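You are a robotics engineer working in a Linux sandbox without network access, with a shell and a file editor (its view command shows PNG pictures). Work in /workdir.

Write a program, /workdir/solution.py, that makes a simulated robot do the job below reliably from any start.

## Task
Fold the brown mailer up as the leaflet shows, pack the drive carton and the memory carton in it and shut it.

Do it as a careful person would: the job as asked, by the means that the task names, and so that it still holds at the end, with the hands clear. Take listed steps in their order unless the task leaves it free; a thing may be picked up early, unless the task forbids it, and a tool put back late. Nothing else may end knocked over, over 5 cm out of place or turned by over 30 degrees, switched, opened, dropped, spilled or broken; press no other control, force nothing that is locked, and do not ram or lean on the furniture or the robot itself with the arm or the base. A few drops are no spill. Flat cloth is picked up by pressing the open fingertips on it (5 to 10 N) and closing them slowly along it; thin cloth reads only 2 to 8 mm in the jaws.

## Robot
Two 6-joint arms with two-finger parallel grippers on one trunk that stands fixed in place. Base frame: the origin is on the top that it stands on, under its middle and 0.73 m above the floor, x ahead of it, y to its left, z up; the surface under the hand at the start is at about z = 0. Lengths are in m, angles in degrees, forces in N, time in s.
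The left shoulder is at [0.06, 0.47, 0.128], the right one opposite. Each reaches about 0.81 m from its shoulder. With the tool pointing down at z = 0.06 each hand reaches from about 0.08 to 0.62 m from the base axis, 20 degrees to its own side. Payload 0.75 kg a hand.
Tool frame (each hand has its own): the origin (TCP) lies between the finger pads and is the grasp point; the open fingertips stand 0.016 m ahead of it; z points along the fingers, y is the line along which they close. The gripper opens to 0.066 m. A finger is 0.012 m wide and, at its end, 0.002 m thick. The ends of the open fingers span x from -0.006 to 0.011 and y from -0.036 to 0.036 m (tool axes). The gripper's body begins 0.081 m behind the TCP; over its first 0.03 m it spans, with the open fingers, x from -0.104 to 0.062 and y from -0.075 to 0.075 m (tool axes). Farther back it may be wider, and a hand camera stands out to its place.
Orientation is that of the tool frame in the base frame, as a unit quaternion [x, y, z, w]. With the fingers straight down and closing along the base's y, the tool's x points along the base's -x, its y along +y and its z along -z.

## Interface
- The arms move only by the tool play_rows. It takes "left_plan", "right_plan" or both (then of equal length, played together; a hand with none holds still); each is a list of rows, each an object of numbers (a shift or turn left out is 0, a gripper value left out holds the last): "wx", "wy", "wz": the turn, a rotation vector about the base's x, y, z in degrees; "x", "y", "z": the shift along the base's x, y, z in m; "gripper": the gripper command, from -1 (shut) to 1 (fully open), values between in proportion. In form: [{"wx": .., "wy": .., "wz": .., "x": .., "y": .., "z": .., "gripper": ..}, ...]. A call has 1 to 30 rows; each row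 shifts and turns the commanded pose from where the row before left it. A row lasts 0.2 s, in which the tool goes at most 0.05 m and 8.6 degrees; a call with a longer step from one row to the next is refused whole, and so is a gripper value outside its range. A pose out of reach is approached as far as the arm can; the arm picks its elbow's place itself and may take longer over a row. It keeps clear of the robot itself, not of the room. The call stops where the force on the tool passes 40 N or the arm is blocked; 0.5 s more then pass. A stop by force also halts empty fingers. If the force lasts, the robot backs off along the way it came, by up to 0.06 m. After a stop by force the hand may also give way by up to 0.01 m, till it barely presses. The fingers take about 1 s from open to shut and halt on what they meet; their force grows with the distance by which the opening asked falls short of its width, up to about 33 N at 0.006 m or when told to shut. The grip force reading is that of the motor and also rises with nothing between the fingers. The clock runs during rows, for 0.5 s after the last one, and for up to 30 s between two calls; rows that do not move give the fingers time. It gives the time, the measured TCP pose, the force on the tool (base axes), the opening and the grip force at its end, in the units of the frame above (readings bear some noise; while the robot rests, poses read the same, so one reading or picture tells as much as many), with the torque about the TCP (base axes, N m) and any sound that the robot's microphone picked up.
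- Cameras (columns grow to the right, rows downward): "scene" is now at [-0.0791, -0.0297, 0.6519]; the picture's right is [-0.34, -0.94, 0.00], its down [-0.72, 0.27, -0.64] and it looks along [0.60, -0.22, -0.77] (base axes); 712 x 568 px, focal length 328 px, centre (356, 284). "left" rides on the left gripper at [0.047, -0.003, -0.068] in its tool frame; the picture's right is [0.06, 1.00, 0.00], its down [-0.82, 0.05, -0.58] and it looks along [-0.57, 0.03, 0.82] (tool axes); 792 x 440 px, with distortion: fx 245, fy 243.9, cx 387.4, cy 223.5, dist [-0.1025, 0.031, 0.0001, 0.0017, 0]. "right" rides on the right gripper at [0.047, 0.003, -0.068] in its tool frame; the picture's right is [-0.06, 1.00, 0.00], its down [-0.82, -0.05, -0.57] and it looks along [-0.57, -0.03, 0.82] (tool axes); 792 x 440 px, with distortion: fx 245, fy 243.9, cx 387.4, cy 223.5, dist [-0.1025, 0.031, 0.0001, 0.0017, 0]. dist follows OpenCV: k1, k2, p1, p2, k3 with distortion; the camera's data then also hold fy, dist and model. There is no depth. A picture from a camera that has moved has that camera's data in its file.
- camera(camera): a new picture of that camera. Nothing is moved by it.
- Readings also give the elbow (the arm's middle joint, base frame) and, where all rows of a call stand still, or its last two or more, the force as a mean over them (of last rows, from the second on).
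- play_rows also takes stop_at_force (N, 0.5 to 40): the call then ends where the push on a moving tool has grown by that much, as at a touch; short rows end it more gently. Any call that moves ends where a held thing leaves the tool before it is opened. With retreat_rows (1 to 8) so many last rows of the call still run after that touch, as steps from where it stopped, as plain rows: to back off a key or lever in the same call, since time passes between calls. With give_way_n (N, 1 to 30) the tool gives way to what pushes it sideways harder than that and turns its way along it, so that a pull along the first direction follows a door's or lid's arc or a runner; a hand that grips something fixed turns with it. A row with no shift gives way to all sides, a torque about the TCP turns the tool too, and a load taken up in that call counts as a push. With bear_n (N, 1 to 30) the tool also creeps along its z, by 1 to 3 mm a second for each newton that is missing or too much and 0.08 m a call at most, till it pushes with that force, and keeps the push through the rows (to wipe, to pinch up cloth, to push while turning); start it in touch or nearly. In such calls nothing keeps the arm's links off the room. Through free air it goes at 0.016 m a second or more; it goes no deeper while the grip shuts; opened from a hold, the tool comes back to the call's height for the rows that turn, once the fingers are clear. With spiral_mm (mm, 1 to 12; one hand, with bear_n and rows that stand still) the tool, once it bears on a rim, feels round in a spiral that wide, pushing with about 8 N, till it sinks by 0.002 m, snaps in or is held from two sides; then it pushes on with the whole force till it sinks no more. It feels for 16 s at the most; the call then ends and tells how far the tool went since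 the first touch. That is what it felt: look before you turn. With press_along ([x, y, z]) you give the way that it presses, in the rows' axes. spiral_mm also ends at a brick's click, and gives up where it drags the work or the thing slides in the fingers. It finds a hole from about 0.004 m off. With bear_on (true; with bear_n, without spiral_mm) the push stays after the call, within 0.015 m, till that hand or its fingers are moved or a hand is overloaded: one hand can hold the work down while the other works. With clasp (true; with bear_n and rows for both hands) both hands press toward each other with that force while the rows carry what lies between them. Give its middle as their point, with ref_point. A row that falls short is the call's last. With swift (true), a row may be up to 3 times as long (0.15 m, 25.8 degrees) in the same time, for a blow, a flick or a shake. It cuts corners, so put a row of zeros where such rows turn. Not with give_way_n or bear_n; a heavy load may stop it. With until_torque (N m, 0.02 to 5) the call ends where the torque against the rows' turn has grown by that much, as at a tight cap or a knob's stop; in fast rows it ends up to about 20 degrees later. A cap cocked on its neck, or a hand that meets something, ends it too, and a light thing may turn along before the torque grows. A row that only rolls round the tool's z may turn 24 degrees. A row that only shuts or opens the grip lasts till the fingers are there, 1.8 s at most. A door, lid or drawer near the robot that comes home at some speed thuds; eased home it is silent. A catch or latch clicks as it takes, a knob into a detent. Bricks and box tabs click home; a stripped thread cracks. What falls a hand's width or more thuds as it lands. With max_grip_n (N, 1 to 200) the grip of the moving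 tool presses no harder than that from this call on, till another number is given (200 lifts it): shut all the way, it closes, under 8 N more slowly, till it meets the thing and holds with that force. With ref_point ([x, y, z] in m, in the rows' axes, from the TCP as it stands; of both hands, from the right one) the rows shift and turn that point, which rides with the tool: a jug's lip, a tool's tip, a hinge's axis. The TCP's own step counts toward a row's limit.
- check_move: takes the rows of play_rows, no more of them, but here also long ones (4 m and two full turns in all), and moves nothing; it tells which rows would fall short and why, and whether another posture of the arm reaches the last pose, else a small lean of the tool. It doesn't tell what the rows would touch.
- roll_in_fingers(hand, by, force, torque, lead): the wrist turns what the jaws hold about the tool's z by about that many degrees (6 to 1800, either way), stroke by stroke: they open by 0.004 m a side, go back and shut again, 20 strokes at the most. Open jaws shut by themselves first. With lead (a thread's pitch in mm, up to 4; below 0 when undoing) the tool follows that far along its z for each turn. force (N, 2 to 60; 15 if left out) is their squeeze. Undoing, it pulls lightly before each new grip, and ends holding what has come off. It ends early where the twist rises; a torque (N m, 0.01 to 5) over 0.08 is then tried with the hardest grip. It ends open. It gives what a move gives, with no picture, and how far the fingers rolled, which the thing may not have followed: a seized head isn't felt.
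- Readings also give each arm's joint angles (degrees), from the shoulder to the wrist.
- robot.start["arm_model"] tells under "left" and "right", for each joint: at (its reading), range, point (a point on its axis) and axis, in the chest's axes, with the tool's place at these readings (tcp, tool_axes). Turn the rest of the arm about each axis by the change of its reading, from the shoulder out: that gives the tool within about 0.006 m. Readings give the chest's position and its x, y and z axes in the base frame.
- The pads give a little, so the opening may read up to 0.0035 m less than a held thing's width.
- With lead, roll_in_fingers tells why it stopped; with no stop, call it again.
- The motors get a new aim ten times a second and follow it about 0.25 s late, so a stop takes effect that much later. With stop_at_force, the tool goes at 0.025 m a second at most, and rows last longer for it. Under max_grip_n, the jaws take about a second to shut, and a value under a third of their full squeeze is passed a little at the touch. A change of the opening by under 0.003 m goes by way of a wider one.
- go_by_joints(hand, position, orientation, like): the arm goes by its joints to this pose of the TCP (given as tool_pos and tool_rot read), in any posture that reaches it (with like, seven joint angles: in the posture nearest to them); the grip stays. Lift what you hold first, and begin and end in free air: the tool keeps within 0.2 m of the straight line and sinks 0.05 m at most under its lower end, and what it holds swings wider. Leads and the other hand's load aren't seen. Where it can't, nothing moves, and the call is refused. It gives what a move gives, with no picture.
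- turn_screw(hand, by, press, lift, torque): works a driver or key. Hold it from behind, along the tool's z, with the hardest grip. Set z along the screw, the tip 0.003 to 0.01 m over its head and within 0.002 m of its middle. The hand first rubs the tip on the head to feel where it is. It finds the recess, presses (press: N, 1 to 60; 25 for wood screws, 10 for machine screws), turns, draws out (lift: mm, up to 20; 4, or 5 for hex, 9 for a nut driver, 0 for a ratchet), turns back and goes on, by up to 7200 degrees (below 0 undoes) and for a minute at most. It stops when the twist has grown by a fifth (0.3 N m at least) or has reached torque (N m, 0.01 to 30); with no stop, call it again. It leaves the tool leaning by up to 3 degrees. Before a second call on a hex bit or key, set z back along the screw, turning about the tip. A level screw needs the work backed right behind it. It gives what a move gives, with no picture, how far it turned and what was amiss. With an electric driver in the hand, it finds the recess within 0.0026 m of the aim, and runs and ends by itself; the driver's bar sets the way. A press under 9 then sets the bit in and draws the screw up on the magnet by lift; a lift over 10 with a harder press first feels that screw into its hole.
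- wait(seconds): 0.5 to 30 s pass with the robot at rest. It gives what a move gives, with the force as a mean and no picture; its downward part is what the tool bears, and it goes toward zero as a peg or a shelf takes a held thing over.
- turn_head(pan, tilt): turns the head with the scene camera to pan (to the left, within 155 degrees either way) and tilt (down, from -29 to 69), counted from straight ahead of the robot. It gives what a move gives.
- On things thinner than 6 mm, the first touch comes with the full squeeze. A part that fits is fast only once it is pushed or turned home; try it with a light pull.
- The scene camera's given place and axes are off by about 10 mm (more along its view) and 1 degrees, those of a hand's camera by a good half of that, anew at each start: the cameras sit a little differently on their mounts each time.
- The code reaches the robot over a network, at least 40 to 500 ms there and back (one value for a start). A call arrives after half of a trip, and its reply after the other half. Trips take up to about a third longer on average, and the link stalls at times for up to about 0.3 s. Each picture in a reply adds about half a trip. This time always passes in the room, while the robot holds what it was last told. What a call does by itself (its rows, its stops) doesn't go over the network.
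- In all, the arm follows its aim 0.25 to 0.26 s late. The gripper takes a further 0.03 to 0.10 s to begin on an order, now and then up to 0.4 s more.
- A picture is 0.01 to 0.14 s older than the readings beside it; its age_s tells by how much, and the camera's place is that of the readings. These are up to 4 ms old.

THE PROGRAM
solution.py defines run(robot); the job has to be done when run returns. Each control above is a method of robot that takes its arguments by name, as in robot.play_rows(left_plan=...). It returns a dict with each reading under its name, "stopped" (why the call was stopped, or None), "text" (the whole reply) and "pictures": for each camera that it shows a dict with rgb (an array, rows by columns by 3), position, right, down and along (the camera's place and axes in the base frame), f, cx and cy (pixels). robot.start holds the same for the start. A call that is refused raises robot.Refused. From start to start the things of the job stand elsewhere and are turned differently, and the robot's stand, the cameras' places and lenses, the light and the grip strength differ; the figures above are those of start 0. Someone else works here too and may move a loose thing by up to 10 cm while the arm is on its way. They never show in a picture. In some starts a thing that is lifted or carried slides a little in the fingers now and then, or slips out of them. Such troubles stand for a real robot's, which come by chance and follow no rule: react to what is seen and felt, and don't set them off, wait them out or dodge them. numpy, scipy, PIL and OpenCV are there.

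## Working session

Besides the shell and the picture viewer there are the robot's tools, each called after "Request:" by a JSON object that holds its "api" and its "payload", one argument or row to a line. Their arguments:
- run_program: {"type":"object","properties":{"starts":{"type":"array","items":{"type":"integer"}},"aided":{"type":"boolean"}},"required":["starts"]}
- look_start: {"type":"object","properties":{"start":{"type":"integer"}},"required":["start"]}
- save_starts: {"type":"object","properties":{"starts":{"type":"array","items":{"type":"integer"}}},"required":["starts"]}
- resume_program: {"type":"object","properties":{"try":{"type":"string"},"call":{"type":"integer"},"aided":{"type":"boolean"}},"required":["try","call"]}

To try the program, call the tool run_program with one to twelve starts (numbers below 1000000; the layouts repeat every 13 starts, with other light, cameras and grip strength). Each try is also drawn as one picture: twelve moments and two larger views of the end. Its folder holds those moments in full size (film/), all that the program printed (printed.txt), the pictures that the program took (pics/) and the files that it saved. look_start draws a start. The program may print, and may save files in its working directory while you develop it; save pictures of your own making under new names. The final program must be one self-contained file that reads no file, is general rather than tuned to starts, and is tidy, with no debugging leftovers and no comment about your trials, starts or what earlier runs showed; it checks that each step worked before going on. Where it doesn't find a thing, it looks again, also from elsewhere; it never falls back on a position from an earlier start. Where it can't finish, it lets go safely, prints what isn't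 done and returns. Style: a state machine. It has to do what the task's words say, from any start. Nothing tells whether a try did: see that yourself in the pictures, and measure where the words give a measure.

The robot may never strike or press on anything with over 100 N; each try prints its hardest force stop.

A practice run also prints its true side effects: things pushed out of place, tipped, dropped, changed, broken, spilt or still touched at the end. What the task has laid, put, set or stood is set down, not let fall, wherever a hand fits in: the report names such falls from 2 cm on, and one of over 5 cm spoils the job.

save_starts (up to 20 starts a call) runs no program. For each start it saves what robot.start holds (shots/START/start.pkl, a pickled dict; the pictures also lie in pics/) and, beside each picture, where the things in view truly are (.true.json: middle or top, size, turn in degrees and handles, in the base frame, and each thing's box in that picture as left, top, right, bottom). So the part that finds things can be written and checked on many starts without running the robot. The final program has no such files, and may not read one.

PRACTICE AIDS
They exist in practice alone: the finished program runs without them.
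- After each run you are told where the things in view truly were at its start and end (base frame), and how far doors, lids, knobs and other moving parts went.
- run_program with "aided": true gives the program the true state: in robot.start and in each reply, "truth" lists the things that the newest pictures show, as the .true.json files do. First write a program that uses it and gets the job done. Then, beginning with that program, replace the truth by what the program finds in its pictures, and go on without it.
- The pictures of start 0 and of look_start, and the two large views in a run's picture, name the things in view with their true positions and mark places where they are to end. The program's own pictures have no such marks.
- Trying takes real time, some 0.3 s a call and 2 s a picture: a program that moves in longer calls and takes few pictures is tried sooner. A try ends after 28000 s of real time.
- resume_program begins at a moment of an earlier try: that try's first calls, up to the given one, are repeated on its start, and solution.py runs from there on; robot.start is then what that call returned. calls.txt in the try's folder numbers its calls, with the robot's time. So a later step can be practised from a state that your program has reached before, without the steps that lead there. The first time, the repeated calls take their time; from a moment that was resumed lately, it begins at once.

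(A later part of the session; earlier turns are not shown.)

```bash
cd /workdir; cat src/core.py; cat src/blank.py
```

```text
"""Folds a flat mailer into a box, packs two cartons in it and shuts it, with two arms."""
import re
from collections import Counter, namedtuple
from functools import lru_cache
from itertools import dropwhile, product

import cv2
import numpy as np
from scipy.fft import fft2, ifft2, next_fast_len
from scipy.ndimage import map_coordinates
from scipy.optimize import least_squares
from scipy.spatial.transform import Rotation

HANDS = ("left", "right")
X, Y, Z = np.eye(3)


class Failed(Exception):
    """A step did not do what it should."""


# ---------------------------------------------------------------- poses (4 x 4 matrices)

def spin(vector):
    """Rotation matrix of a rotation vector in radians."""
    return cv2.Rodrigues(np.asarray(vector, float))[0]


def spin_of(matrix):
    return Rotation.from_matrix(matrix).as_rotvec()


def pose(position=(0, 0, 0), rotation=np.eye(3)):
    result = np.eye(4)
    result[:3, :3], result[:3, 3] = rotation, position
    return result


def turn(axis, degrees, point=(0, 0, 0)):
    """Turn about an axis through a point."""
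    rotation = spin(np.radians(degrees) * np.asarray(axis, float))
    return pose(point - rotation @ point, rotation)


def apply(frame, points):
    return np.asarray(points, float) @ frame[:3, :3].T + frame[:3, 3]


def yaw_of(frame):
    return np.degrees(np.arctan2(frame[1, 0], frame[0, 0]))


def on_table(x, y, yaw):
    return pose((x, y, 0)) @ turn(Z, yaw)


def cos_sin(degrees):
    return np.cos(np.radians(degrees)), np.sin(np.radians(degrees))


def pointing(heading, dip, roll=0):
    """Hand turned to a heading and dipped below level; without roll its jaws close level."""
    level = np.array([[0, 0, 1], [0, 1, 0], [-1, 0, 0]])
    return (turn(Z, heading) @ turn(Y, dip) @ turn(X, roll))[:3, :3] @ level


def between(a, b, share, point):
    """Pose on the way from a to b, along which the given tool point runs straight."""
    rotation = spin(share * spin_of(b[:3, :3] @ a[:3, :3].T)) @ a[:3, :3]
    return pose(apply(a, point) * (1 - share) + apply(b, point) * share - rotation @ point, rotation)


# ---------------------------------------------------------------- arms

TIP = np.array([0.003, 0, 0.016])
OPEN = 0.066


def jaws(opening):
    """The gripper command for an opening."""
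    return float(np.clip(2 * opening / OPEN - 1, -1, 1))


class Arm:
    """Kinematics of one arm, with the errors of its readings and the lag of its soft joints."""
    JOINTS = [0, 1, 3, 4, 5, 6]
    FRICTION = np.radians([0.15, 0.8, 0.65, 0.25, 0.3, 0.15])

    def __init__(self, hand, start):
        model, self.hand = start["arm_model"][hand], hand
        chest = pose(start["chest position"], np.transpose(start["chest axes"]))
        axes = np.array(model["axis"], float)[self.JOINTS] @ chest[:3, :3].T
        self.axes = axes / np.linalg.norm(axes, axis=1)[:, None]
        self.points = apply(chest, np.array(model["point"])[self.JOINTS])
        self.zero = np.radians(model["at"])[self.JOINTS]
        self.range = np.radians(np.add(model["range"], [1, -1]))[self.JOINTS]
        self.rest = chest @ pose(model["tcp"], Rotation.from_matrix(np.transpose(model["tool_axes"])).as_matrix())
        self.offset = np.zeros(6)       # true joint angles less the read ones
        self.lag = np.zeros(6)          # read joint angles less the commanded ones, friction aside
        self.sense = np.zeros(6)        # the way each joint last turned
        self.read(start)
        self.command = self.reading
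        self.aim = self.joints

    def chain(self, joints):
        """Tool pose and Jacobian."""
        frame, axes, points = np.eye(4), [], []
        for axis, point, angle in zip(self.axes, self.points, joints - self.zero):
            axes.append(frame[:3, :3] @ axis)
            points.append(apply(frame, point))
            frame = frame @ turn(axis, np.degrees(angle), point)
        frame = frame @ self.rest
        return frame, np.c_[np.cross(axes, frame[:3, 3] - points), axes].T

    def solve(self, goal, joints):
        """Joint angles near the given ones that bring the tool to the goal."""
        for _ in range(30):
            frame, jacobian = self.chain(joints)
            error = np.r_[goal[:3, 3] - frame[:3, 3], spin_of(goal[:3, :3] @ frame[:3, :3].T)]
            if np.abs(error).max() < 2e-5:
                break
            step = np.linalg.solve(jacobian.T @ jacobian + 1e-5 * np.eye(6), jacobian.T @ error)
            joints = np.clip(joints + step / max(1, np.abs(step).max() / 0.4), *self.range.T)
        return joints

    def read(self, reply):
        hand = self.hand
        self.reading = pose(reply[hand + "_tool_pos"], Rotation.from_quat(reply[hand + "_tool_rot"]).as_matrix())
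        self.read_joints = self.solve(self.reading, np.radians(reply[hand + "_joint angles"])[self.JOINTS])
        self.opening = reply[hand + "_opening"]
        self.force = np.array(reply[hand + "_wrist_force"])

    @property
    def joints(self):
        return self.read_joints + self.offset

    @property
    def tool(self):
        return self.chain(self.joints)[0]

    @property
    def goal(self):
        return self.chain(self.aim)[0]

    def swing_to(self, goal):
        """The most that one of the big joints has to turn, in degrees: their drag reads as a force on the tool."""
        return np.degrees(np.abs(self.solve(goal, self.aim) - self.aim)[:3].max())

    def learn_lag(self):
        """Take the present shortfall of a free hand as the lag to be made up for."""
        commanded = self.solve(self.command, self.read_joints)
        self.lag = self.read_joints - commanded + self.FRICTION * self.sense
        self.aim = self.joints

    def row_to(self, goal, haste):
        """The next row of a plan: it leads the goal by the lag and the friction."""
        joints = self.solve(goal, self.aim)
        self.sense = np.clip(self.sense + np.clip((joints - self.aim) / np.radians(0.12), -haste, haste), -1, 1)
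        self.aim = joints
        command = self.chain(np.clip(joints - self.offset - self.lag + self.FRICTION * self.sense, *self.range.T))[0]
        shift = command[:3, 3] - self.command[:3, 3]
        twist = np.degrees(spin_of(command[:3, :3] @ self.command[:3, :3].T))
        shift /= max(1, np.linalg.norm(shift) / 0.049)
        twist /= max(1, np.linalg.norm(twist) / 8.5)
        self.command = pose(self.command[:3, 3] + shift, spin(np.radians(twist)) @ self.command[:3, :3])
        return dict(zip(("x", "y", "z", "wx", "wy", "wz"), map(float, np.r_[shift, twist])))


class Rig:
    """Both arms, moved in true coordinates."""

    def __init__(self, robot):
        self.robot = robot
        self.arms = {hand: Arm(hand, robot.start) for hand in HANDS}
        self.clicks = 0
        self.touching = set()

    def settle(self):
        """Commands each hand to where it is read, so that the commanded poses are known."""
        for hand, arm in self.arms.items():
            self.call("go_by_joints", hand=hand, position=arm.command[:3, 3].tolist(),
                      orientation=Rotation.from_matrix(arm.command[:3, :3]).as_quat().tolist(),
                      like=np.insert(np.degrees(arm.read_joints), 2, 0).tolist())

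    def call(self, name, **arguments):
        reply = getattr(self.robot, name)(**arguments)
        if "left_tool_pos" in reply:
            self.clicks += " ".join(re.findall(r"heard:.*", reply["text"])).count("click")
            for arm in self.arms.values():
                arm.read(reply)
        return reply

    def plan(self, paths, speed, grip, hold):
        """Rows that lead the hands through their poses in step, and the pose that each row is bound for."""
        last = {hand: self.arms[hand].goal for hand in paths}
        plans, bound = {hand: [] for hand in {*paths, *grip}}, []
        opening = {hand: self.arms[hand].opening for hand in grip}
        for index in range(max(map(len, paths.values()), default=0)):
            goals = {hand: path[min(index, len(path) - 1)] for hand, path in paths.items()}
            shift = max(np.linalg.norm(apply(goals[hand], TIP) - apply(last[hand], TIP)) for hand in paths)
            twist = max(np.linalg.norm(spin_of(goals[hand][:3, :3] @ last[hand][:3, :3].T)) for hand in paths)
            swing = max(self.arms[hand].swing_to(goals[hand]) for hand in paths)
            count = int(max(shift / (0.2 * speed), np.degrees(twist) / min(6.5, 2 + 40 * speed), swing / (2 + 12 * speed))) + 1
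            for step in range(1, count + 1):
                bound.append(index)
                for hand in paths:
                    goal = between(last[hand], goals[hand], step / count, TIP)
                    plans[hand].append(self.arms[hand].row_to(goal, haste=40 * speed))
                    if isinstance(grip.get(hand), list):
                        opening[hand] += (grip[hand][min(index, len(grip[hand]) - 1)] - opening[hand]) / (count + 1 - step)
                        plans[hand][-1]["gripper"] = jaws(opening[hand])
            last = goals
        bound += [bound[-1] if bound else 0] * max(hold, not bound)
        for hand, plan in plans.items():
            plan += [{"x": 0.0} for _ in range(len(bound) - len(plan))]
            if hand in grip and not isinstance(grip[hand], list):
                plan[0]["gripper"] = jaws(grip[hand])
        return plans, bound

    def move(self, paths, speed=0.15, grip=None, free=True, hold=0, again=14, **options):
        """Leads the hands through their lists of poses, and goes on after a stop, a few times. A hand that was
        held up goes on more slowly and a little higher; one that met something at its goal stays there."""
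        grip = grip or {}
        paths = {hand: list(path) if isinstance(path, list) else [path] for hand, path in paths.items()}
        for hand in paths:
            if free is True or hand in (free or ()):
                self.arms[hand].learn_lag()
        plans, bound = self.plan(paths, speed, grip, hold)
        for first in range(0, len(bound), 30):
            rows = {hand + "_plan": plan[first:first + 30] for hand, plan in plans.items()}
            reply = self.call("play_rows", **rows, **options)
            stopped = reply["stopped"] or "".join(re.findall(r".* hand out of reach.*", reply["text"]))
            if not stopped:
                continue
            waiting = {hand: [arm.goal] for hand, arm in self.arms.items() if hand not in paths}
            for arm in self.arms.values():
                arm.command, arm.aim = arm.reading, arm.joints
            row = re.search(r"row (\d+)", stopped)
            pressed = {hand for hand in HANDS if f"{hand} hand" in stopped and "held thing" not in stopped}
            again -= 5 if pressed else 1
            if again < 0 or not row:
                raise Failed("a hand does not get where it should: " + stopped.split(" (the readings")[0])
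            index = bound[min(first + int(row[1]), len(bound)) - 1]
            paths = {**waiting, **{hand: path[min(index, len(path) - 1):] for hand, path in paths.items()}}
            self.touching = {hand for hand in pressed if len(paths[hand]) == 1 and self.miss(hand, paths[hand][0]) < 0.016}
            for hand in pressed:
                paths[hand] = [self.arms[hand].goal] if hand in self.touching else [pose(0.003 * Z) @ goal for goal in paths[hand]]
            grip = {hand: value[min(index, len(value) - 1):] if isinstance(value, list) else value for hand, value in grip.items()}
            return self.move(paths, speed * (0.7 if pressed else 1), grip, False, hold, again, **options)

    def miss(self, hand, goal):
        return np.linalg.norm(apply(goal, TIP) - apply(self.arms[hand].tool, TIP))

    def place(self, paths, tolerance=0.0015, **options):
        """Moves free hands, then corrects them until they stand where they should or touch something."""
        self.touching = set()
        self.move(paths, **options)
        goals = {hand: path[-1] if isinstance(path, list) else path for hand, path in paths.items()}
        for _ in range(3):
            goals = {hand: goal for hand, goal in goals.items() if hand not in self.touching and self.miss(hand, goal) > tolerance}
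            if goals:
                self.move(goals)


# ---------------------------------------------------------------- the mailer
# Box frame: origin under the middle of the floor, x toward the front wall, y to the left.
# Its measures are in mm and degrees. A side is +1 (left) or -1 (right).

def panels():
    """Each panel of the flat blank: the panel it hangs on, its crease's axis and place, and its
    outline, which runs from one end of that crease round to the other."""
    def mirrored(half):
        return half + [(x, -y) for x, y in reversed(half)]

    table = {
        "floor": (None, X, (0, 0), mirrored([(-59, 98), (59, 98)])),
        "front": ("floor", -Y, (59, 0), mirrored([(59, 95), (122, 95)])),
        "back": ("floor", Y, (-59, 0), mirrored([(-59, 95), (-122, 95)])),
        "lid": ("back", Y, (-122, 0), mirrored([(-122, 86.8), (-236.3, 86.8)])),
        "flap": ("lid", Y, (-236.3, 0), mirrored([(-236.3, 82), (-276, 82), (-289, 77), (-294, 64)])),
    }
    ear = [(61, 95), (61, 149), (105, 149), (120, 124), (120, 95)]
    wing = [(-123, 86.8), (-132, 111), (-147, 127), (-168, 141), (-212, 141), (-230, 86.8)]
    for side in (1, -1):
        for name, parent, crease, outline in (
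                ("front ear", "front", 95, ear),
                ("back ear", "back", 95, [(-x, y) for x, y in ear]),
                ("wing", "lid", 86.8, wing),
                ("outer", "floor", 98, [(-59, 98), (-59, 161), (59, 161), (59, 98)]),
                ("top", ("outer", side), 161, [(-57, 161), (-57, 168), (57, 168), (57, 161)]),
                ("inner", ("top", side), 168, [(-56, 168), (-54, 231), (54, 231), (56, 168)])):
            table[name, side] = (parent, side * X, (0, side * crease), [(x, side * y) for x, y in outline])
    return table


PANELS = panels()
CREASES = [name for name in PANELS if name != "floor"]
HALF = 1.5      # half the card's thickness


def folded(name, angles):
    """Carries a panel from the flat blank to where the creases' angles put it."""
    parent, axis, crease, _ = PANELS[name]
    own = turn(axis, angles.get(name, 0), np.array([*crease, HALF]) / 1000)
    return own if parent is None else folded(parent, angles) @ own


def box_of(shape):
    """The box frame of a shape: a dict with the creases' angles, the place (x, y, yaw) that the floor
    would have if it lay on the table, and how it is tipped (tilt, roll, lift) about its back crease."""
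    crease = np.array([-59, 0, HALF]) / 1000
    return (on_table(shape["x"] / 1000, shape["y"] / 1000, shape["yaw"]) @ pose((0, 0, shape.get("lift", 0) / 1000))
            @ turn(X, shape.get("roll", 0), crease) @ turn(-Y, shape.get("tilt", 0), crease))


def frames_of(shape):
    """Where each panel of a shape is, in the base frame."""
    frames = {"floor": box_of(shape)}
    for name in CREASES:
        parent, axis, crease, _ = PANELS[name]
        frames[name] = frames[parent] @ turn(axis, shape.get(name, 0), np.array([*crease, HALF]) / 1000)
    return np.array(list(frames.values()))


def pieces():
    """The blank's cut edges and creases in short pieces: panel, middle, direction, way out of the panel."""
    rows = []
    for index, (name, (_, _, _, outline)) in enumerate(PANELS.items()):
        corners = np.array(outline, float)
        children = [PANELS[child][3] for child in CREASES if PANELS[child][0] == name]
        for number, (a, b) in enumerate(zip(corners, np.roll(corners, -1, axis=0))):
            length = np.linalg.norm(b - a)
            along = (b - a) / length
            out = np.array([along[1], -along[0]])
            out *= np.sign(out @ (a - corners.mean(0)))
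            own_crease = number == len(corners) - 1 and name != "floor"
            if length < 10 or any(abs((child[0] - a) @ out) + abs((child[-1] - a) @ out) < 1 for child in children):
                continue
            count = round(length / 11)
            rows += [(index, [*(a + (b - a) * (step + 0.5) / count), HALF], [*along, 0], [*out, 0], own_crease)
                     for step in range(count)]
    panel, middle, along, out, crease = map(np.array, zip(*rows))
    return panel, middle / 1000, along, out, crease


PIECE_PANEL, PIECE_MIDDLE, PIECE_ALONG, PIECE_OUT, PIECE_IS_CREASE = pieces()


def edges_seen(shape, eye):
    """The pieces that an eye sees of a shape, and where each shows on its panel."""
    frames = frames_of(shape)
    eyes = np.einsum("pji,pj->pi", frames[:, :3, :3], eye - frames[:, :3, 3])
    sight = eyes[PIECE_PANEL] - PIECE_MIDDLE
    on_face = PIECE_IS_CREASE | ((sight * PIECE_OUT).sum(1) < 0)
    spots = PIECE_MIDDLE + np.outer(on_face * np.sign(sight[:, 2]), Z) * HALF / 1000
    points = np.einsum("nij,nj->ni", frames[PIECE_PANEL, :3, :3], spots) + frames[PIECE_PANEL, :3, 3]
    seen = np.ones(len(points), bool)
    for index, (frame, local_eye, panel) in enumerate(zip(frames, eyes, PANELS.values())):
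        local = (points - frame[:3, 3]) @ frame[:3, :3]
        share = (HALF / 1000 - local[:, 2]) / (local_eye[2] - local[:, 2] + 1e-9)
        hit = (local + share[:, None] * (local_eye - local))[:, :2] * 1000
        corners = np.array(panel[3], float)
        sides = np.roll(corners, -1, axis=0) - corners
        inward = sides[:, 0] * (hit[:, None, 1] - corners[:, 1]) - sides[:, 1] * (hit[:, None, 0] - corners[:, 0])
        inside = (inward > 0).all(1) | (inward < 0).all(1)
        behind = (share * np.linalg.norm(local_eye - local, axis=1) > 0.003) & (share < 1)
        seen &= ~(inside & behind & (PIECE_PANEL != index))
    return np.flatnonzero(seen), spots[seen]
```

```bash
cd /workdir; cat src/see.py; cat src/dev.py; cat dev/x.sh
```

```text
# ---------------------------------------------------------------- seeing

WAYS = 12       # so many directions of edges are told apart
SHELF = 0.004   # the height of what a carton lies on, be it the tray or the mailer's floor


@lru_cache(maxsize=None)
def edge_filters(size, width):
    """Spectra of filters, one for each direction: the real part answers to a line, the other to a step."""
    v, u = np.meshgrid(*(np.fft.fftfreq(count, width / count) for count in size), indexing="ij")
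    filters = []
    for angle in np.arange(WAYS) * np.pi / WAYS:
        along, across = u * np.cos(angle) + v * np.sin(angle), v * np.cos(angle) - u * np.sin(angle)
        bell = np.exp(-np.minimum(across ** 2 / 2 + along ** 2 / 12, 50))
        step, line = bell * np.sin(1.6 * across), bell * np.cos(1.6 * across)
        step -= 0.5 * bell * across * (step * across).sum() / (bell * across ** 2).sum()
        line -= bell * line.sum() / bell.sum()
        filters.append(fft2(np.complex64(line / np.abs(line).sum() + 1j * step / np.abs(step).sum())))
    return filters


def camera_of(picture):
    axes = np.c_[picture["right"], picture["down"], picture["along"]]
    return pose(picture["position"], Rotation.from_matrix(axes).as_matrix())


class View:
    """A picture, with maps of how well an edge of card in each direction would explain each pixel."""

    def __init__(self, picture):
        self.picture, self.rgb = picture, picture["rgb"]
        self.given = self.camera = camera_of(picture)
        logs = np.log(self.rgb.astype(np.float32) + 6)
        light, warmth = (logs[..., 0] + logs[..., 1]) / 2, logs[..., 0] - logs[..., 2]
        soft_light, soft_warmth = cv2.GaussianBlur(light, (0, 0), 1), cv2.GaussianBlur(warmth, (0, 0), 1)
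        warm = soft_warmth > 0.55 * np.percentile(soft_warmth, 85)
        dark = soft_light < np.median(light[warm]) - np.where(warm, 1.1, 0.55)
        hidden = cv2.dilate(cv2.morphologyEx(np.uint8(dark), cv2.MORPH_OPEN, np.ones((3, 3))), np.ones((9, 9))) > 0
        bare = cv2.dilate(np.uint8(warm), np.ones((3, 3))) == 0
        lit = warm & (soft_light > np.median(light[warm]) - 0.3)
        self.brown = ~lit & (soft_warmth > np.median(soft_warmth[lit]) + 0.08)      # the card's outer face
        width = 1.7 if "dist" in picture else 1.2
        size = tuple(next_fast_len(count) for count in light.shape)
        light, warmth = fft2(light, size), fft2(warmth, size)
        energy = np.array([np.sqrt(np.abs(ifft2(light * fine)) ** 2 + ifft2(warmth * coarse).imag ** 2)
                           for fine, coarse in zip(edge_filters(size, width), edge_filters(size, 1.7 * width))])
        energy = energy[:, :warm.shape[0], :warm.shape[1]]
        self.hidden = np.pad(hidden[5:-5, 5:-5], 5, constant_values=True)
        usual = np.median(energy[:, ::3, ::3][:, (warm & ~self.hidden)[::3, ::3]])
        self.energy = np.uint8(np.minimum(energy * (8 / usual * ~(self.hidden | bare)).astype(np.float32), 255))
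        self.maps = {}

    def worth(self, blur):
        """Log odds of an edge within so many pixels, in 64ths and from -2 on."""
        if blur not in self.maps:
            odds = np.uint8(128 + 64 * np.log(np.clip(np.arange(256) / (16 + 0.8 * blur), 0.6, 4)))
            layers = [cv2.LUT(cv2.dilate(layer, np.ones((blur // 2 * 2 + 1,) * 2)), odds) for layer in self.energy]
            self.maps[blur] = np.array([cv2.GaussianBlur(np.where(self.hidden, np.uint8(128), layer), (0, 0), 0.5 + 0.6 * blur)
                                        for layer in layers])
        return self.maps[blur]

    def project(self, points):
        """Pixels of points given in the camera's frame."""
        picture = self.picture
        depth = np.maximum(points[..., 2], 1e-3)
        x, y = points[..., 0] / depth, points[..., 1] / depth
        if "dist" in picture:
            k1, k2, p1, p2 = map(float, picture["dist"][:4])
            square = x * x + y * y
            radial = 1 + k1 * square + k2 * square ** 2
            x, y = (x * radial + 2 * p1 * x * y + p2 * (square + 2 * x * x),
                    y * radial + 2 * p2 * x * y + p1 * (square + 2 * y * y))
        return np.stack([picture["f"] * x + picture["cx"], picture.get("fy", picture["f"]) * y + picture["cy"]], -1)

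    def on_level(self, pixels, height):
        """Where on a level plane the pixels lie; far away for those above the horizon."""
        picture = self.picture
        lens = np.array([[picture["f"], 0, picture["cx"]], [0, picture.get("fy", picture["f"]), picture["cy"]], [0, 0, 1]])
        rays = cv2.undistortPoints(pixels[:, None], lens, np.array(picture.get("dist", np.zeros(5)), float))[:, 0]
        rays = np.c_[rays, np.ones(len(rays))] @ self.camera[:3, :3].T
        return self.camera[:2, 3] + rays[:, :2] * (height - self.camera[2, 3]) / np.minimum(rays[:, 2:], -1e-3)


class Sketch:
    """The edges that one view should show, and how they move with the unknowns."""

    def __init__(self, view, models, steps):
        """models: the shape and the camera's pose as they stand, then after a step in each unknown."""
        self.view = view
        shape, camera = models[0]
        seen, spots = edges_seen(shape, camera[:3, 3])

        def in_camera(frames, camera, spots):
            frames = (np.linalg.inv(camera) @ frames)[PIECE_PANEL[seen]]
            return np.einsum("nij,nj->ni", frames[:, :3, :3], spots) + frames[:, :3, 3]

        frames = frames_of(shape)
        points = in_camera(frames, camera, spots)
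        pixels = view.project(points)
        along = view.project(in_camera(frames, camera, spots + 0.005 * PIECE_ALONG[seen])) - pixels
        length = np.linalg.norm(along, axis=1)
        size = np.array(view.rgb.shape[1::-1])
        keep = (points[:, 2] > 0.03) & (length > 0.8) & (np.abs(pixels - size / 2) < size / 2 + 30).all(1)
        moved = [in_camera(frames if other is shape else frames_of(other), eye, spots) for other, eye in models[1:]]
        self.slopes = np.float32((np.reshape(moved, (len(moved), len(points), 3)) - points)[:, keep] / steps)
        self.points, self.panels = np.float32(points[keep]), PIECE_PANEL[seen][keep]
        along = along[keep] / length[keep, None]
        self.across = along[:, ::-1] * [-1, 1]
        self.ways = np.round(np.arctan2(along[:, 1], along[:, 0]) / np.pi * WAYS).astype(int) % WAYS
        beside, ahead = (np.abs(pixels[keep] @ way.T - (pixels[keep] * way).sum(1)) for way in (self.across, along))
        self.shares = 1 / np.float32((beside < 2.5) & (ahead < 1.1 * length[keep]) & (np.abs(along @ along.T) > 0.95)).sum(1)

    def pixels(self, changes):
        return self.view.project(self.points + np.tensordot(np.float32(changes), self.slopes, 1))

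    def worth(self, changes, blur):
        """How well each piece fits the picture after each of the changes; pieces that coincide share their worth."""
        maps = self.view.worth(blur)
        u, v = np.moveaxis(np.clip(self.pixels(changes) + 0.5, 0, np.float32(maps.shape[:0:-1]) - 1).astype(int), -1, 0)
        return (maps[self.ways, v, u] / np.float32(64) - 2) * self.shares

    def nearest_edges(self, reach):
        """For each piece the strongest edge within reach, in pixels across it, and a weight for it."""
        offsets = np.arange(-reach - 1, reach + 1.1)
        spots = self.view.project(self.points)[:, None] + offsets[:, None] * self.across[:, None]
        profile = np.zeros(spots.shape[:2])
        for way in set(self.ways):
            u, v = np.moveaxis(spots[self.ways == way], -1, 0)
            profile[self.ways == way] = map_coordinates(self.view.energy[way], [v, u], float, order=1) / 8
        low, peak, high = profile[:, :-2], profile[:, 1:-1], profile[:, 2:]
        is_peak = (peak >= low) & (peak >= high) & (np.minimum(low, high) > 0)
        best = np.arange(len(peak)), (is_peak * np.minimum(peak, 8) / (1 + (offsets[1:-1] / reach) ** 2)).argmax(1)
        low, peak, high = low[best], peak[best], high[best]
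        shift = offsets[1:-1][best[1]] + 0.5 * (low - high) / np.minimum(low - 2 * peak + high, -1e-6)
        return shift * is_peak[best], is_peak[best] * np.clip((peak - 1.5) / 3, 0, 1)


def sketches(views, model, values):
    """model(values) gives the shape and the camera's pose for each view; values count standard deviations."""
    step = 0.02
    models = [model(values)] + [model(values + step * unit) for unit in np.eye(len(values))]
    return [Sketch(view, [each[index] for each in models], step) for index, view in enumerate(views)]


def linearised(misfits, values):
    """The misfits at some values, and how they grow with each."""
    here = misfits(values)
    return here, np.transpose([misfits(values + 0.1 * unit) - here for unit in np.eye(len(values))]) / 0.1


def no_misfits(_):
    return np.zeros(0)


def search(views, model, values, blurs, width=1.0, misfits=no_misfits, count=1500):
    """Evolves a crowd of guesses toward the values that fit the pictures best."""
    random = np.random.default_rng(0)
    scatter = width * np.eye(len(values))
    for blur in blurs:
        drawn, origin = sketches(views, model, values), values
        here, growth = linearised(misfits, values)
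        for _ in range(3):
            crowd = values + random.standard_normal((count, len(values))) @ scatter
            worth = sum(sketch.worth(crowd - origin, blur).sum(1) for sketch in drawn) - (crowd ** 2).sum(1)
            worth -= ((here + (crowd - origin) @ growth.T) ** 2).sum(1)
            best = crowd[np.argsort(-worth)[:count // 40]]
            weights = np.log(len(best) + 1) - np.log(np.arange(len(best)) + 1)
            values = weights @ best / weights.sum()
            spread = np.cov((best - values).T).reshape(scatter.shape)
            scatter = np.linalg.cholesky(0.75 * spread + 0.25 * scatter.T @ scatter).T
    return values


def refine(views, model, values, reaches=(3, 2, 2), misfits=no_misfits):
    """Draws the model onto the nearest edges."""
    for reach in reaches:
        slopes, shifts, weights = [], [], []
        for sketch in sketches(views, model, values):
            shift, weight = sketch.nearest_edges(reach)
            moves = sketch.pixels(0.1 * np.eye(len(values))) - sketch.view.project(sketch.points)
            slopes.append((moves * sketch.across).sum(2).T / 0.1)
            shifts.append(shift)
            weights.append(weight)
        slopes, shifts, weights = map(np.concatenate, (slopes, shifts, weights))
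        here, growth = linearised(misfits, values)
        change = np.zeros(len(values))
        for _ in range(8):
            trust = 0.5 * weights / (1 + ((shifts - slopes @ change) / (0.4 * reach)) ** 2)
            normal = slopes.T @ (trust[:, None] * slopes) + growth.T @ growth + np.eye(len(values))
            change = np.linalg.solve(normal, slopes.T @ (trust * shifts) - growth.T @ here - values)
        values = values + change
    return values


def evidence(views, shape, blur=0):
    """The log odds that the views show a shape."""
    return sum(Sketch(view, [(shape, view.camera)], 1).worth(np.zeros(0), blur).sum() for view in views)


def agreement(views, shape):
    """About 1 where the views show the shape, and near 0 where they do not."""
    drawn = [Sketch(view, [(shape, view.camera)], 1) for view in views]
    count = sum(sketch.shares[sketch.worth(np.zeros(0), 0) != 0].sum() for sketch in drawn)
    return evidence(views, shape) / max(count, 35)


def brown_cover(view, shape, name):
    """How many more pixels within a panel's outline have the colour of the card's outer face than not."""
    corners = np.array([(x, y, HALF) for x, y in PANELS[name][3]]) / 1000
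    pixels = view.project(apply(np.linalg.inv(view.camera) @ box_of(shape) @ folded(name, shape), corners))
    within = cv2.fillPoly(np.zeros(view.brown.shape, np.uint8), [np.int32(pixels.round())], 1) > 0
    return view.brown[within].sum() - (~view.brown & ~view.hidden)[within].sum()


def fit_shape(views, shape, spread, doubts=no_misfits):
    """The shape near the given one that fits the views, and a score for it. Spread tells how far each
    measure may be off; doubts gives a shape's misfits with what else is known, in standard deviations."""
    def varied(values):
        return {**shape, **{name: shape.get(name, 0) + value * spread[name] for name, value in zip(spread, values)}}

    def model(values):
        other = varied(values)
        return [(other, view.camera) for view in views]

    def misfits(values):
        return doubts(varied(values))

    start = least_squares(lambda values: np.r_[values, misfits(values)], np.zeros(len(spread)), ftol=0.01).x
    fits = [refine(views, model, values, misfits=misfits)
            for values in (start, search(views, model, start, (7, 4, 3, 2), 1.3, misfits), search(views, model, start, (3, 2), 0.7, misfits))]
    scores = [evidence(views, varied(values)) - (np.r_[values, misfits(values)] ** 2).sum() for values in fits]
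    return varied(fits[np.argmax(scores)]), max(scores)


def hunt_shape(views, shape, reach, swing):
    """The likeliest places of a shape anywhere within reach (mm) and swing (degrees) of the given one."""
    steps = np.arange(-reach, reach + 1, 7.0)
    shifts = np.array([(x, y) for x in steps for y in steps])
    found = []
    for yaw in shape["yaw"] + np.arange(-swing, swing + 1, 3.0):
        turned = {**shape, "yaw": yaw}
        models = [turned, {**turned, "x": shape["x"] + 1}, {**turned, "y": shape["y"] + 1}]
        worth = sum(Sketch(view, [(each, view.camera) for each in models], 1).worth(shifts, 3).sum(1) for view in views)
        x, y = shifts[worth.argmax()]
        found.append((worth.max(), {**turned, "x": shape["x"] + x, "y": shape["y"] + y}))
    return [each for _, each in sorted(found, key=lambda pair: -pair[0])[:3]]


def carton_patches(view, carton):
    """The pixels (u, v) of the largest patch in a carton's colour, with its white label and any glare on it.
    There is one patch for each idea of how bright these are, the strictest first."""
    hue, saturation, value = np.moveaxis(cv2.cvtColor(cv2.GaussianBlur(view.rgb, (0, 0), 0.7), cv2.COLOR_RGB2HSV), -1, 0)
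    tinted = np.abs(hue.astype(int) - carton.hue) < 20
    colour = cv2.medianBlur(np.uint8(tinted & (saturation > 95) & (value > 25)), 3)
    v, u = np.nonzero(colour)
    if not len(u):
        return
    near = np.linalg.norm(view.on_level(np.c_[u, v] + 0.0, 0) - [0.25, -0.1], axis=1) < 0.5
    for brightness, pale in ((1.1, 80), (0.95, 80), (0.8, 100), (0.8, 55), (0.55, 55)):
        white = (value > min(brightness * np.percentile(value, 85), 235)) & (tinted | (saturation < pale))
        _, patches = cv2.connectedComponents(cv2.morphologyEx(colour | white, cv2.MORPH_CLOSE, np.ones((5, 5))))
        counts = np.bincount(patches[v, u][near], minlength=1)
        if counts.max() > 40:
            yield np.argwhere(patches == counts.argmax())[:, ::-1] + 0.0


def fit_carton(view, carton, pixels):
    """How far (mm) the outline of a patch is from that of a carton lying flat, and that carton's x, y and yaw."""
< truncated lines 271-313 >
...  corners = []
    for finger, inward in zip(sorted(fingers, key=lambda finger: finger[:, 0, 0].mean()), (1, -1)):
        finger = finger[:, 0] + [800, 400]
        corners += [finger[np.argmax(finger @ [0.45 * inward, -1])], finger[np.argmax(finger @ [inward, 0.1])]]
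    return (np.array(corners) + 0.5) / 4 - 0.5


class Eyes:
    """The three cameras, and what is known of their errors."""
    FINGERTIPS = np.array([(x, y, 0.016) for y in (-0.033, 0.033) for x in (0.008, -0.002)])

    def __init__(self, rig):
        self.rig = rig
        self.mounts = {hand: np.linalg.inv(arm.reading) @ camera_of(rig.robot.start["pictures"][hand])
                       for hand, arm in rig.arms.items()}
        self.errors = {name: np.eye(4) for name in ("scene", *HANDS)}

    def view(self, name):
        view = View(self.rig.call("camera", camera=name)["pictures"][name])
        view.name = name
        if name in HANDS:
            arm = self.rig.arms[name]
            view.joints = arm.solve(view.given @ np.linalg.inv(self.mounts[name]), arm.read_joints)
        view.camera = self.camera(view, {hand: arm.offset for hand, arm in self.rig.arms.items()}, self.errors)
        return view

    def camera(self, view, offsets, errors):
        if view.name not in HANDS:
            return view.given @ errors[view.name]
        tool = self.rig.arms[view.name].chain(view.joints + offsets[view.name])[0]
        return tool @ self.mounts[view.name] @ errors[view.name]

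    def calibrate(self, views, blank):
        """Finds the errors of joints and cameras from views of the flat blank, and gives its place."""
        def unpack(values):
            shape = {name: blank[name] + value * size for name, value, size in zip(("x", "y", "yaw"), values, (12, 12, 2))}
            offsets = {hand: np.radians(part * [1, 1, 1, 2, 2, 3.5]) for hand, part in zip(HANDS, values[3:15].reshape(2, 6))}
            errors = {name: nudge(part, size, size / 9) for name, part, size in zip(self.errors, values[15:].reshape(3, 6), (9, 5, 5))}
            return shape, offsets, errors

        def model(values):
            shape, offsets, errors = unpack(values)
            return [(shape, self.camera(view, offsets, errors)) for view in views]

        def fingertip_misses(values):
            errors = unpack(values)[2]
            return np.ravel([view.project(apply(np.linalg.inv(self.mounts[hand] @ errors[hand]), self.FINGERTIPS)) - pixels
                             for hand, (view, pixels) in fingertips.items()])

        def misses(values):
            apart = [np.linalg.inv(found) @ np.linalg.inv(box_of(shape)) @ camera for found, (shape, camera) in zip(alone, model(values))]
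            return np.r_[np.ravel([np.r_[each[:3, 3] / 0.002, spin_of(each[:3, :3]) / 0.007] for each in apart]),
                         fingertip_misses(values), values / 2]

        by_hand = {hand: [view for view in views if view.name == hand] for hand in HANDS}
        fingertips = {hand: (own[0], fingertip_corners(own)) for hand, own in by_hand.items()}
        alone = [np.linalg.inv(box_of(blank)) @ self.register(view, blank) for view in views]
        values = least_squares(misses, np.zeros(33), loss="cauchy", f_scale=2, ftol=1e-3).x
        values = refine(views, model, values, (5, 3, 2, 2), lambda values: 2.5 * fingertip_misses(values))
        shape, offsets, self.errors = unpack(values)
        for hand, arm in self.rig.arms.items():
            arm.offset = offsets[hand]
            arm.aim = arm.joints
        for view in views:
            view.camera = self.camera(view, offsets, self.errors)
        return shape

    @staticmethod
    def register(view, shape):
        """Where the camera must be for one view to show the shape."""
        blurs, degrees = ((20, 12, 7, 4), 2.5) if view.name in HANDS else ((5, 3), 0.7)

        def model(values):
            return [(shape, view.camera @ nudge(values, 9, degrees))]

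        values = refine([view], model, search([view], model, np.zeros(6), blurs))
        view.maps.clear()
        return model(values)[0][1]


# ---------------------------------------------------------------- DEV ONLY
import pickle, os, sys, glob, time, inspect, copy
np.set_printoptions(precision=1, suppress=True, linewidth=200)
LOG = open('log.txt', 'w'); DRY = 'dry' in os.getcwd(); VERBOSE = set(); FINE = {}; CAMS = []; HOOKS = {}
def log(*a): LOG.write(" ".join(map(str, a)) + "\n"); LOG.flush()
NAMES = {'front wall': 'front', 'back wall': 'back', 'lid': 'lid', 'tuck flap': 'flap'}
for w, sd in (('left', -1), ('right', 1)):
    for a, b in (('inner wall', 'inner'), ('wall top', 'top'), ('outer wall', 'outer'), ('front ear', 'front ear'), ('back ear', 'back ear'), ('lid wing', 'wing')): NAMES[w + ' ' + a] = (b, sd)
def short(k): return {'front': 'F', 'back': 'B', 'lid': 'Lid', 'flap': 'Flap'}.get(k, k) if isinstance(k, str) else 'rl'[k[1] > 0] + '.' + {'inner': 'in', 'outer': 'S', 'front ear': 'fe', 'back ear': 'be', 'wing': 'w'}.get(k[0], k[0])
def true_shape(truth):
    d = {t['name']: t for t in truth}; s = {NAMES[n[13:]]: t['now'] for n, t in d.items() if n[13:] in NAMES}
    if 'brown mailer' in d:
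        m = d['brown mailer']; yaw = m['yaw'] - 90; ax = [t['axis'] for n, t in d.items() if n[13:] in ('front wall', 'back wall', 'lid', 'tuck flap')]; s['roll'] = 0
        if ax: a = np.array(ax[0]) * np.sign(ax[0][1]); yaw = np.degrees(np.arctan2(-a[0], a[1])); s['roll'] = np.degrees(np.arcsin(a[2]))
        s.update(x=0, y=0, lift=0, yaw=yaw, tilt=m['tilt']); o = (np.array(m['centre']) - apply(box_of(s), (0, 0, .0015))) * 1e3; s.update(x=o[0], y=o[1], lift=o[2])
    return s
def where():
    f = [x for x in inspect.stack(0) if x.frame.f_locals.get('self').__class__.__name__ == 'DevJob' and x.lineno < DEV_LINE and x.function not in ('look', 'approach', 'carry', 'stroke', 'lean', 'tip', 'park', 'step', 'run')]
    return '%s+%d' % (f[0].function, f[0].lineno - f[0].frame.f_code.co_firstlineno) if f else '?'
DEV_LINE = inspect.currentframe().f_lineno
class DevRig(Rig):
    n = 0; grips = {}; truth = []; depth = 0; job = None; clock = 0
    def call(self, name, **a):
        w = where() if name == 'play_rows' and FINE and not DRY else ''
        for key, (size, cams) in FINE.items():
            if w and re.fullmatch(key, w):
                plans = {k: v for k, v in a.items() if k.endswith('_plan')}; n = len(next(iter(plans.values())))
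                for i in range(0, n, size):
                    r = self.call1(name, **{**a, **{k: v[i:i + size] for k, v in plans.items()}}); inv = np.linalg.inv(self.job.box); I = lambda v: str(np.round(v).astype(int))
                    out = [h[0].upper() + I(apply(inv @ m.tool, TIP) * 1e3) + 'F' + I(m.force @ self.job.box[:3, :3]) + 'o%.0f' % (m.opening * 1e3) for h, m in self.arms.items() if h + '_plan' in plans or h == self.job.holder]
                    for c in cams: self.call1('camera', camera=HAND[self.job.side] if c == 'w' else 'scene')
                    T = true_shape(self.truth); log(self.n, '  fine', w, i + size, *out, brief(T), *['%s=%.0f' % (short(k), T[k]) for k in CREASES if k in T and abs(T[k] - self.job.told.get(k, 0)) > 1.2]); self.job.told.update({k: v for k, v in T.items() if abs(v - self.job.told.get(k, 0)) > 1.2})
                    if r['stopped']: r['stopped'] = re.sub(r'row (\d+)', lambda m: 'row %d' % (int(m[1]) + i), r['stopped']); break
                return r
        return self.call1(name, **a)
    def call1(self, name, **a):
        r = Rig.call(self, name, **a); self.n += 1; self.clock = r.get('clock', self.clock); self.grips = {h: r.get(h + '_grasp_force', self.grips.get(h, 0)) for h in HANDS}
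        if name == 'camera' and r.get('truth'): self.truth = r['truth'] if a['camera'] == 'scene' else self.truth + r['truth']
        if name == 'camera' and r.get('truth') and self.job.state not in ('survey',) and 'left wall' not in self.job.to_do:
            T = true_shape(r['truth'])
            for t in r['truth']:
                if 'carton' in t['name'] and 'x' in T:
                    p = np.r_[apply(np.linalg.inv(box_of(T)), t['centre']) * 1e3, (t['yaw'] - T['yaw'] + 90) % 180 - 90, t['tilt']]
                    if abs(p[1]) < 90 and np.abs(p - self.job.told.get(t['name'], 0)).max() > 1.4: self.job.told[t['name']] = p; log(self.n, '   carton', t['name'][:3], p.round().astype(int))
        s = [l for l in r['text'].split('\n') if 'heard' in l or 'reach' in l or 'backed' in l]
        if r['stopped'] or s: log(self.n, '!!', where(), re.sub(r'\(the readings[^)]*\)|; the commanded pose is now the measured one', '', r['stopped'] or '')[:230], [l[:70] for l in s], *([np.array(r[h + '_wrist_force']) for h in HANDS] if r['stopped'] else []))
        return r
    def move(self, paths, *a, **k):
        self.depth += 1
        try: r = Rig.move(self, paths, *a, **k)
        finally: self.depth -= 1
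        if not self.depth: self.report({*paths, *(k.get('grip') or {})})
        return r
    def place(self, paths, *a, **k):
        self.depth += 1
        try: Rig.place(self, paths, *a, **k)
        finally: self.depth -= 1; self.report(paths)
    def report(self, hands):
        inv = np.linalg.inv(self.job.box); out = []
        for h in sorted({*hands, *([self.job.holder] if self.job.holder and self.job.state in VERBOSE else [])}):
            a = self.arms[h]; p = apply(inv @ a.tool, TIP) * 1e3; g = apply(inv @ a.goal, TIP) * 1e3; I = lambda v: str(np.round(v).astype(int))
            out += [h[0].upper() + I(p), 'e' + I(p - g), *(['r' + I(np.degrees(spin_of(a.tool[:3, :3] @ a.goal[:3, :3].T)) @ self.job.box[:3, :3])] if h == self.job.holder else []), 'F' + I(a.force @ self.job.box[:3, :3]), 'o%.1f' % (a.opening * 1e3) + ('/%.0f' % self.grips.get(h, 0) if .001 < a.opening < .012 else '')] + ([I(np.degrees(a.joints))] if DRY else [])
        log(self.n, 'mv', where(), *out)
        if self.job.state in VERBOSE and not DRY:
            self.call('camera', camera='scene')
            for h in CAMS: self.call('camera', camera=h)
            T = true_shape(self.truth); log(self.n, '   true', brief(T), *['%s=%.0f' % (short(k), T[k]) for k in CREASES if k in T and abs(T[k] - self.job.told.get(k, 0)) > 1.5]); self.job.told.update(T)
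def brief(s): return '(%.0f %.0f y%.1f t%.0f l%.0f r%.0f)' % tuple(s.get(k, 0) for k in ('x', 'y', 'yaw', 'tilt', 'lift', 'roll'))
_Rig = Rig
class DevJob(Job):
    state = ''; gauge = np.eye(4)
    def __init__(self, robot):
        Job.__init__(self, robot); self.rig.__class__ = DevRig; self.rig.job = self; self.told = {}
    def step(self, state):
        self.state = state; log(self.rig.n, '==', state, 'clock %.0f' % self.rig.clock); self.save()
        if state in HOOKS and not DRY: HOOKS[state](self)
        nxt = Job.step(self, state)
        if state == 'survey' and not DRY:
            T = true_shape(self.rig.truth); log('cal', *[np.degrees(a.offset) for a in self.arms.values()], brief(self.shape), brief(T))
            if 'x' in T: self.gauge = self.box @ np.linalg.inv(box_of({**T, 'lift': 0, 'tilt': 0, 'roll': 0}))
        if nxt in getattr(self, 'until', ()): self.state = nxt; self.save(); log(self.rig.n, '== until', nxt); return 'done'
        return nxt
    def look(self, spread, expect=None, hands=(), scan=None, **k):
        if DRY:
            self.shape.update(expect or {}); self.fit = 1; self.views = [0, 0]
            for n in scan or {}:
                if n == EAR and n not in (expect or {}): self.shape[n] = 23
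            return 0
        guess = {**self.shape, **(expect or {})}
        seen = []; view = Eyes.view.__get__(self.eyes); self.eyes.view = lambda n: (seen.append(view(n)), seen[-1])[1]
        try: return Job.look(self, spread, expect, hands, scan, **k)
        finally:
            del self.eyes.view; T = true_shape(self.rig.truth); S = self.shape; out = []
            if 'x' in T: e = np.linalg.inv(self.gauge @ box_of(T)) @ self.box; out = ['err', (apply(e, (0, 0, .03)) * 1e3 - [0, 0, 30]).round().astype(int), np.degrees(spin_of(e[:3, :3])).round().astype(int)]
            log(self.rig.n, 'look', where(), 'fit %.2f' % self.fit, brief(S), *out, *['%s=%s/%.0f' % (short(k), '%.0f' % T[k] if k in T else '?', S.get(k, 0)) for k in CREASES if k in (scan or {}) or k in T and (abs(T[k] - self.told.get(k, 0)) > 2.5 or k in spread and abs(T[k] - S.get(k, 0)) > 4)])
            self.told.update(T); pickle.dump(dict(holder=self.holder and (self.held_panel, self.grasp, self.arms[self.holder].tool), cameras=[v.camera for v in seen], guess=guess, spread=spread, scan=scan, hands=hands, shape=S, true=T, gauge=self.gauge, errors=self.eyes.errors, mounts=self.eyes.mounts, offsets={h: a.offset for h, a in self.arms.items()}, joints={h: a.read_joints for h, a in self.arms.items()}, where=where()), open('look_%03d.pkl' % self.rig.n, 'wb'))
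    def save(self):
        d = lambda o, *no: {k: v for k, v in o.__dict__.items() if k not in no}
        pickle.dump((d(self, 'rig', 'arms', 'eyes', 'until', 'views'), d(self.rig, 'robot', 'arms', 'job'), {h: d(a) for h, a in self.arms.items()}, d(self.eyes, 'rig')), open('ck_%s.pkl' % self.rig.n, 'wb'))
    @classmethod
    def load(cls, robot, run, tag):
        def make(c, d): o = c.__new__(c); o.__dict__.update(d); return o
        j, r, arms, e = pickle.load(open(glob.glob('/workdir/runs/%s/ck_%s.pkl' % (run, tag))[0], 'rb'))
        self = make(cls, j); self.rig = make(DevRig, r); self.rig.robot = robot; self.rig.job = self; self.arms = self.rig.arms = {h: make(Arm, a) for h, a in arms.items()}; self.eyes = make(Eyes, e); self.eyes.rig = self.rig
        return self
def weak(job): job.rig.move({}, grip={'left': job.arms['left'].opening}, max_grip_n=19)
def go(robot, run=None, tag=None, until=(), verbose=(), fine={}, cams=(), hooks={}):
    HOOKS.update(hooks); FINE.update(fine); CAMS.extend(cams)
    if not DRY and robot.start.get('clock', 0) > 0:
        def off(f):
            j, r, arms, e = pickle.load(open(f, 'rb'))
            return abs(r.get('clock', 0) - robot.start['clock']) / 3 + sum(np.linalg.norm(arms[h]['reading'][:3, 3] - robot.start[h + '_tool_pos']) for h in HANDS) * 1e3
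        f = min(sorted(glob.glob('/workdir/runs/%s*/ck_*.pkl' % (run or '')), reverse=True), key=off); run, tag = f.split('/')[-2], f.split('_')[-1][:-4]; log('resumed', run, tag, 'off %.1f' % off(f))
    VERBOSE.update(verbose); job = DevJob.load(robot, run, tag) if run else DevJob(robot); job.until = until
    try: job.run(job.state or 'survey')
    finally: log(job.rig.n, '== end clock %.0f' % job.rig.clock)
    return job
_print = print
def print(*a): log('PRINT', *a); _print(*a)
#!/bin/bash
# x.sh "args of go()"
cd /workdir; cat src/core.py src/blank.py src/see.py src/job.py src/dev.py > solution.py; printf '\n\ndef run(robot):\n    go(robot, %s)\n' "$1" >> solution.py; python3 -m py_compile solution.py
```

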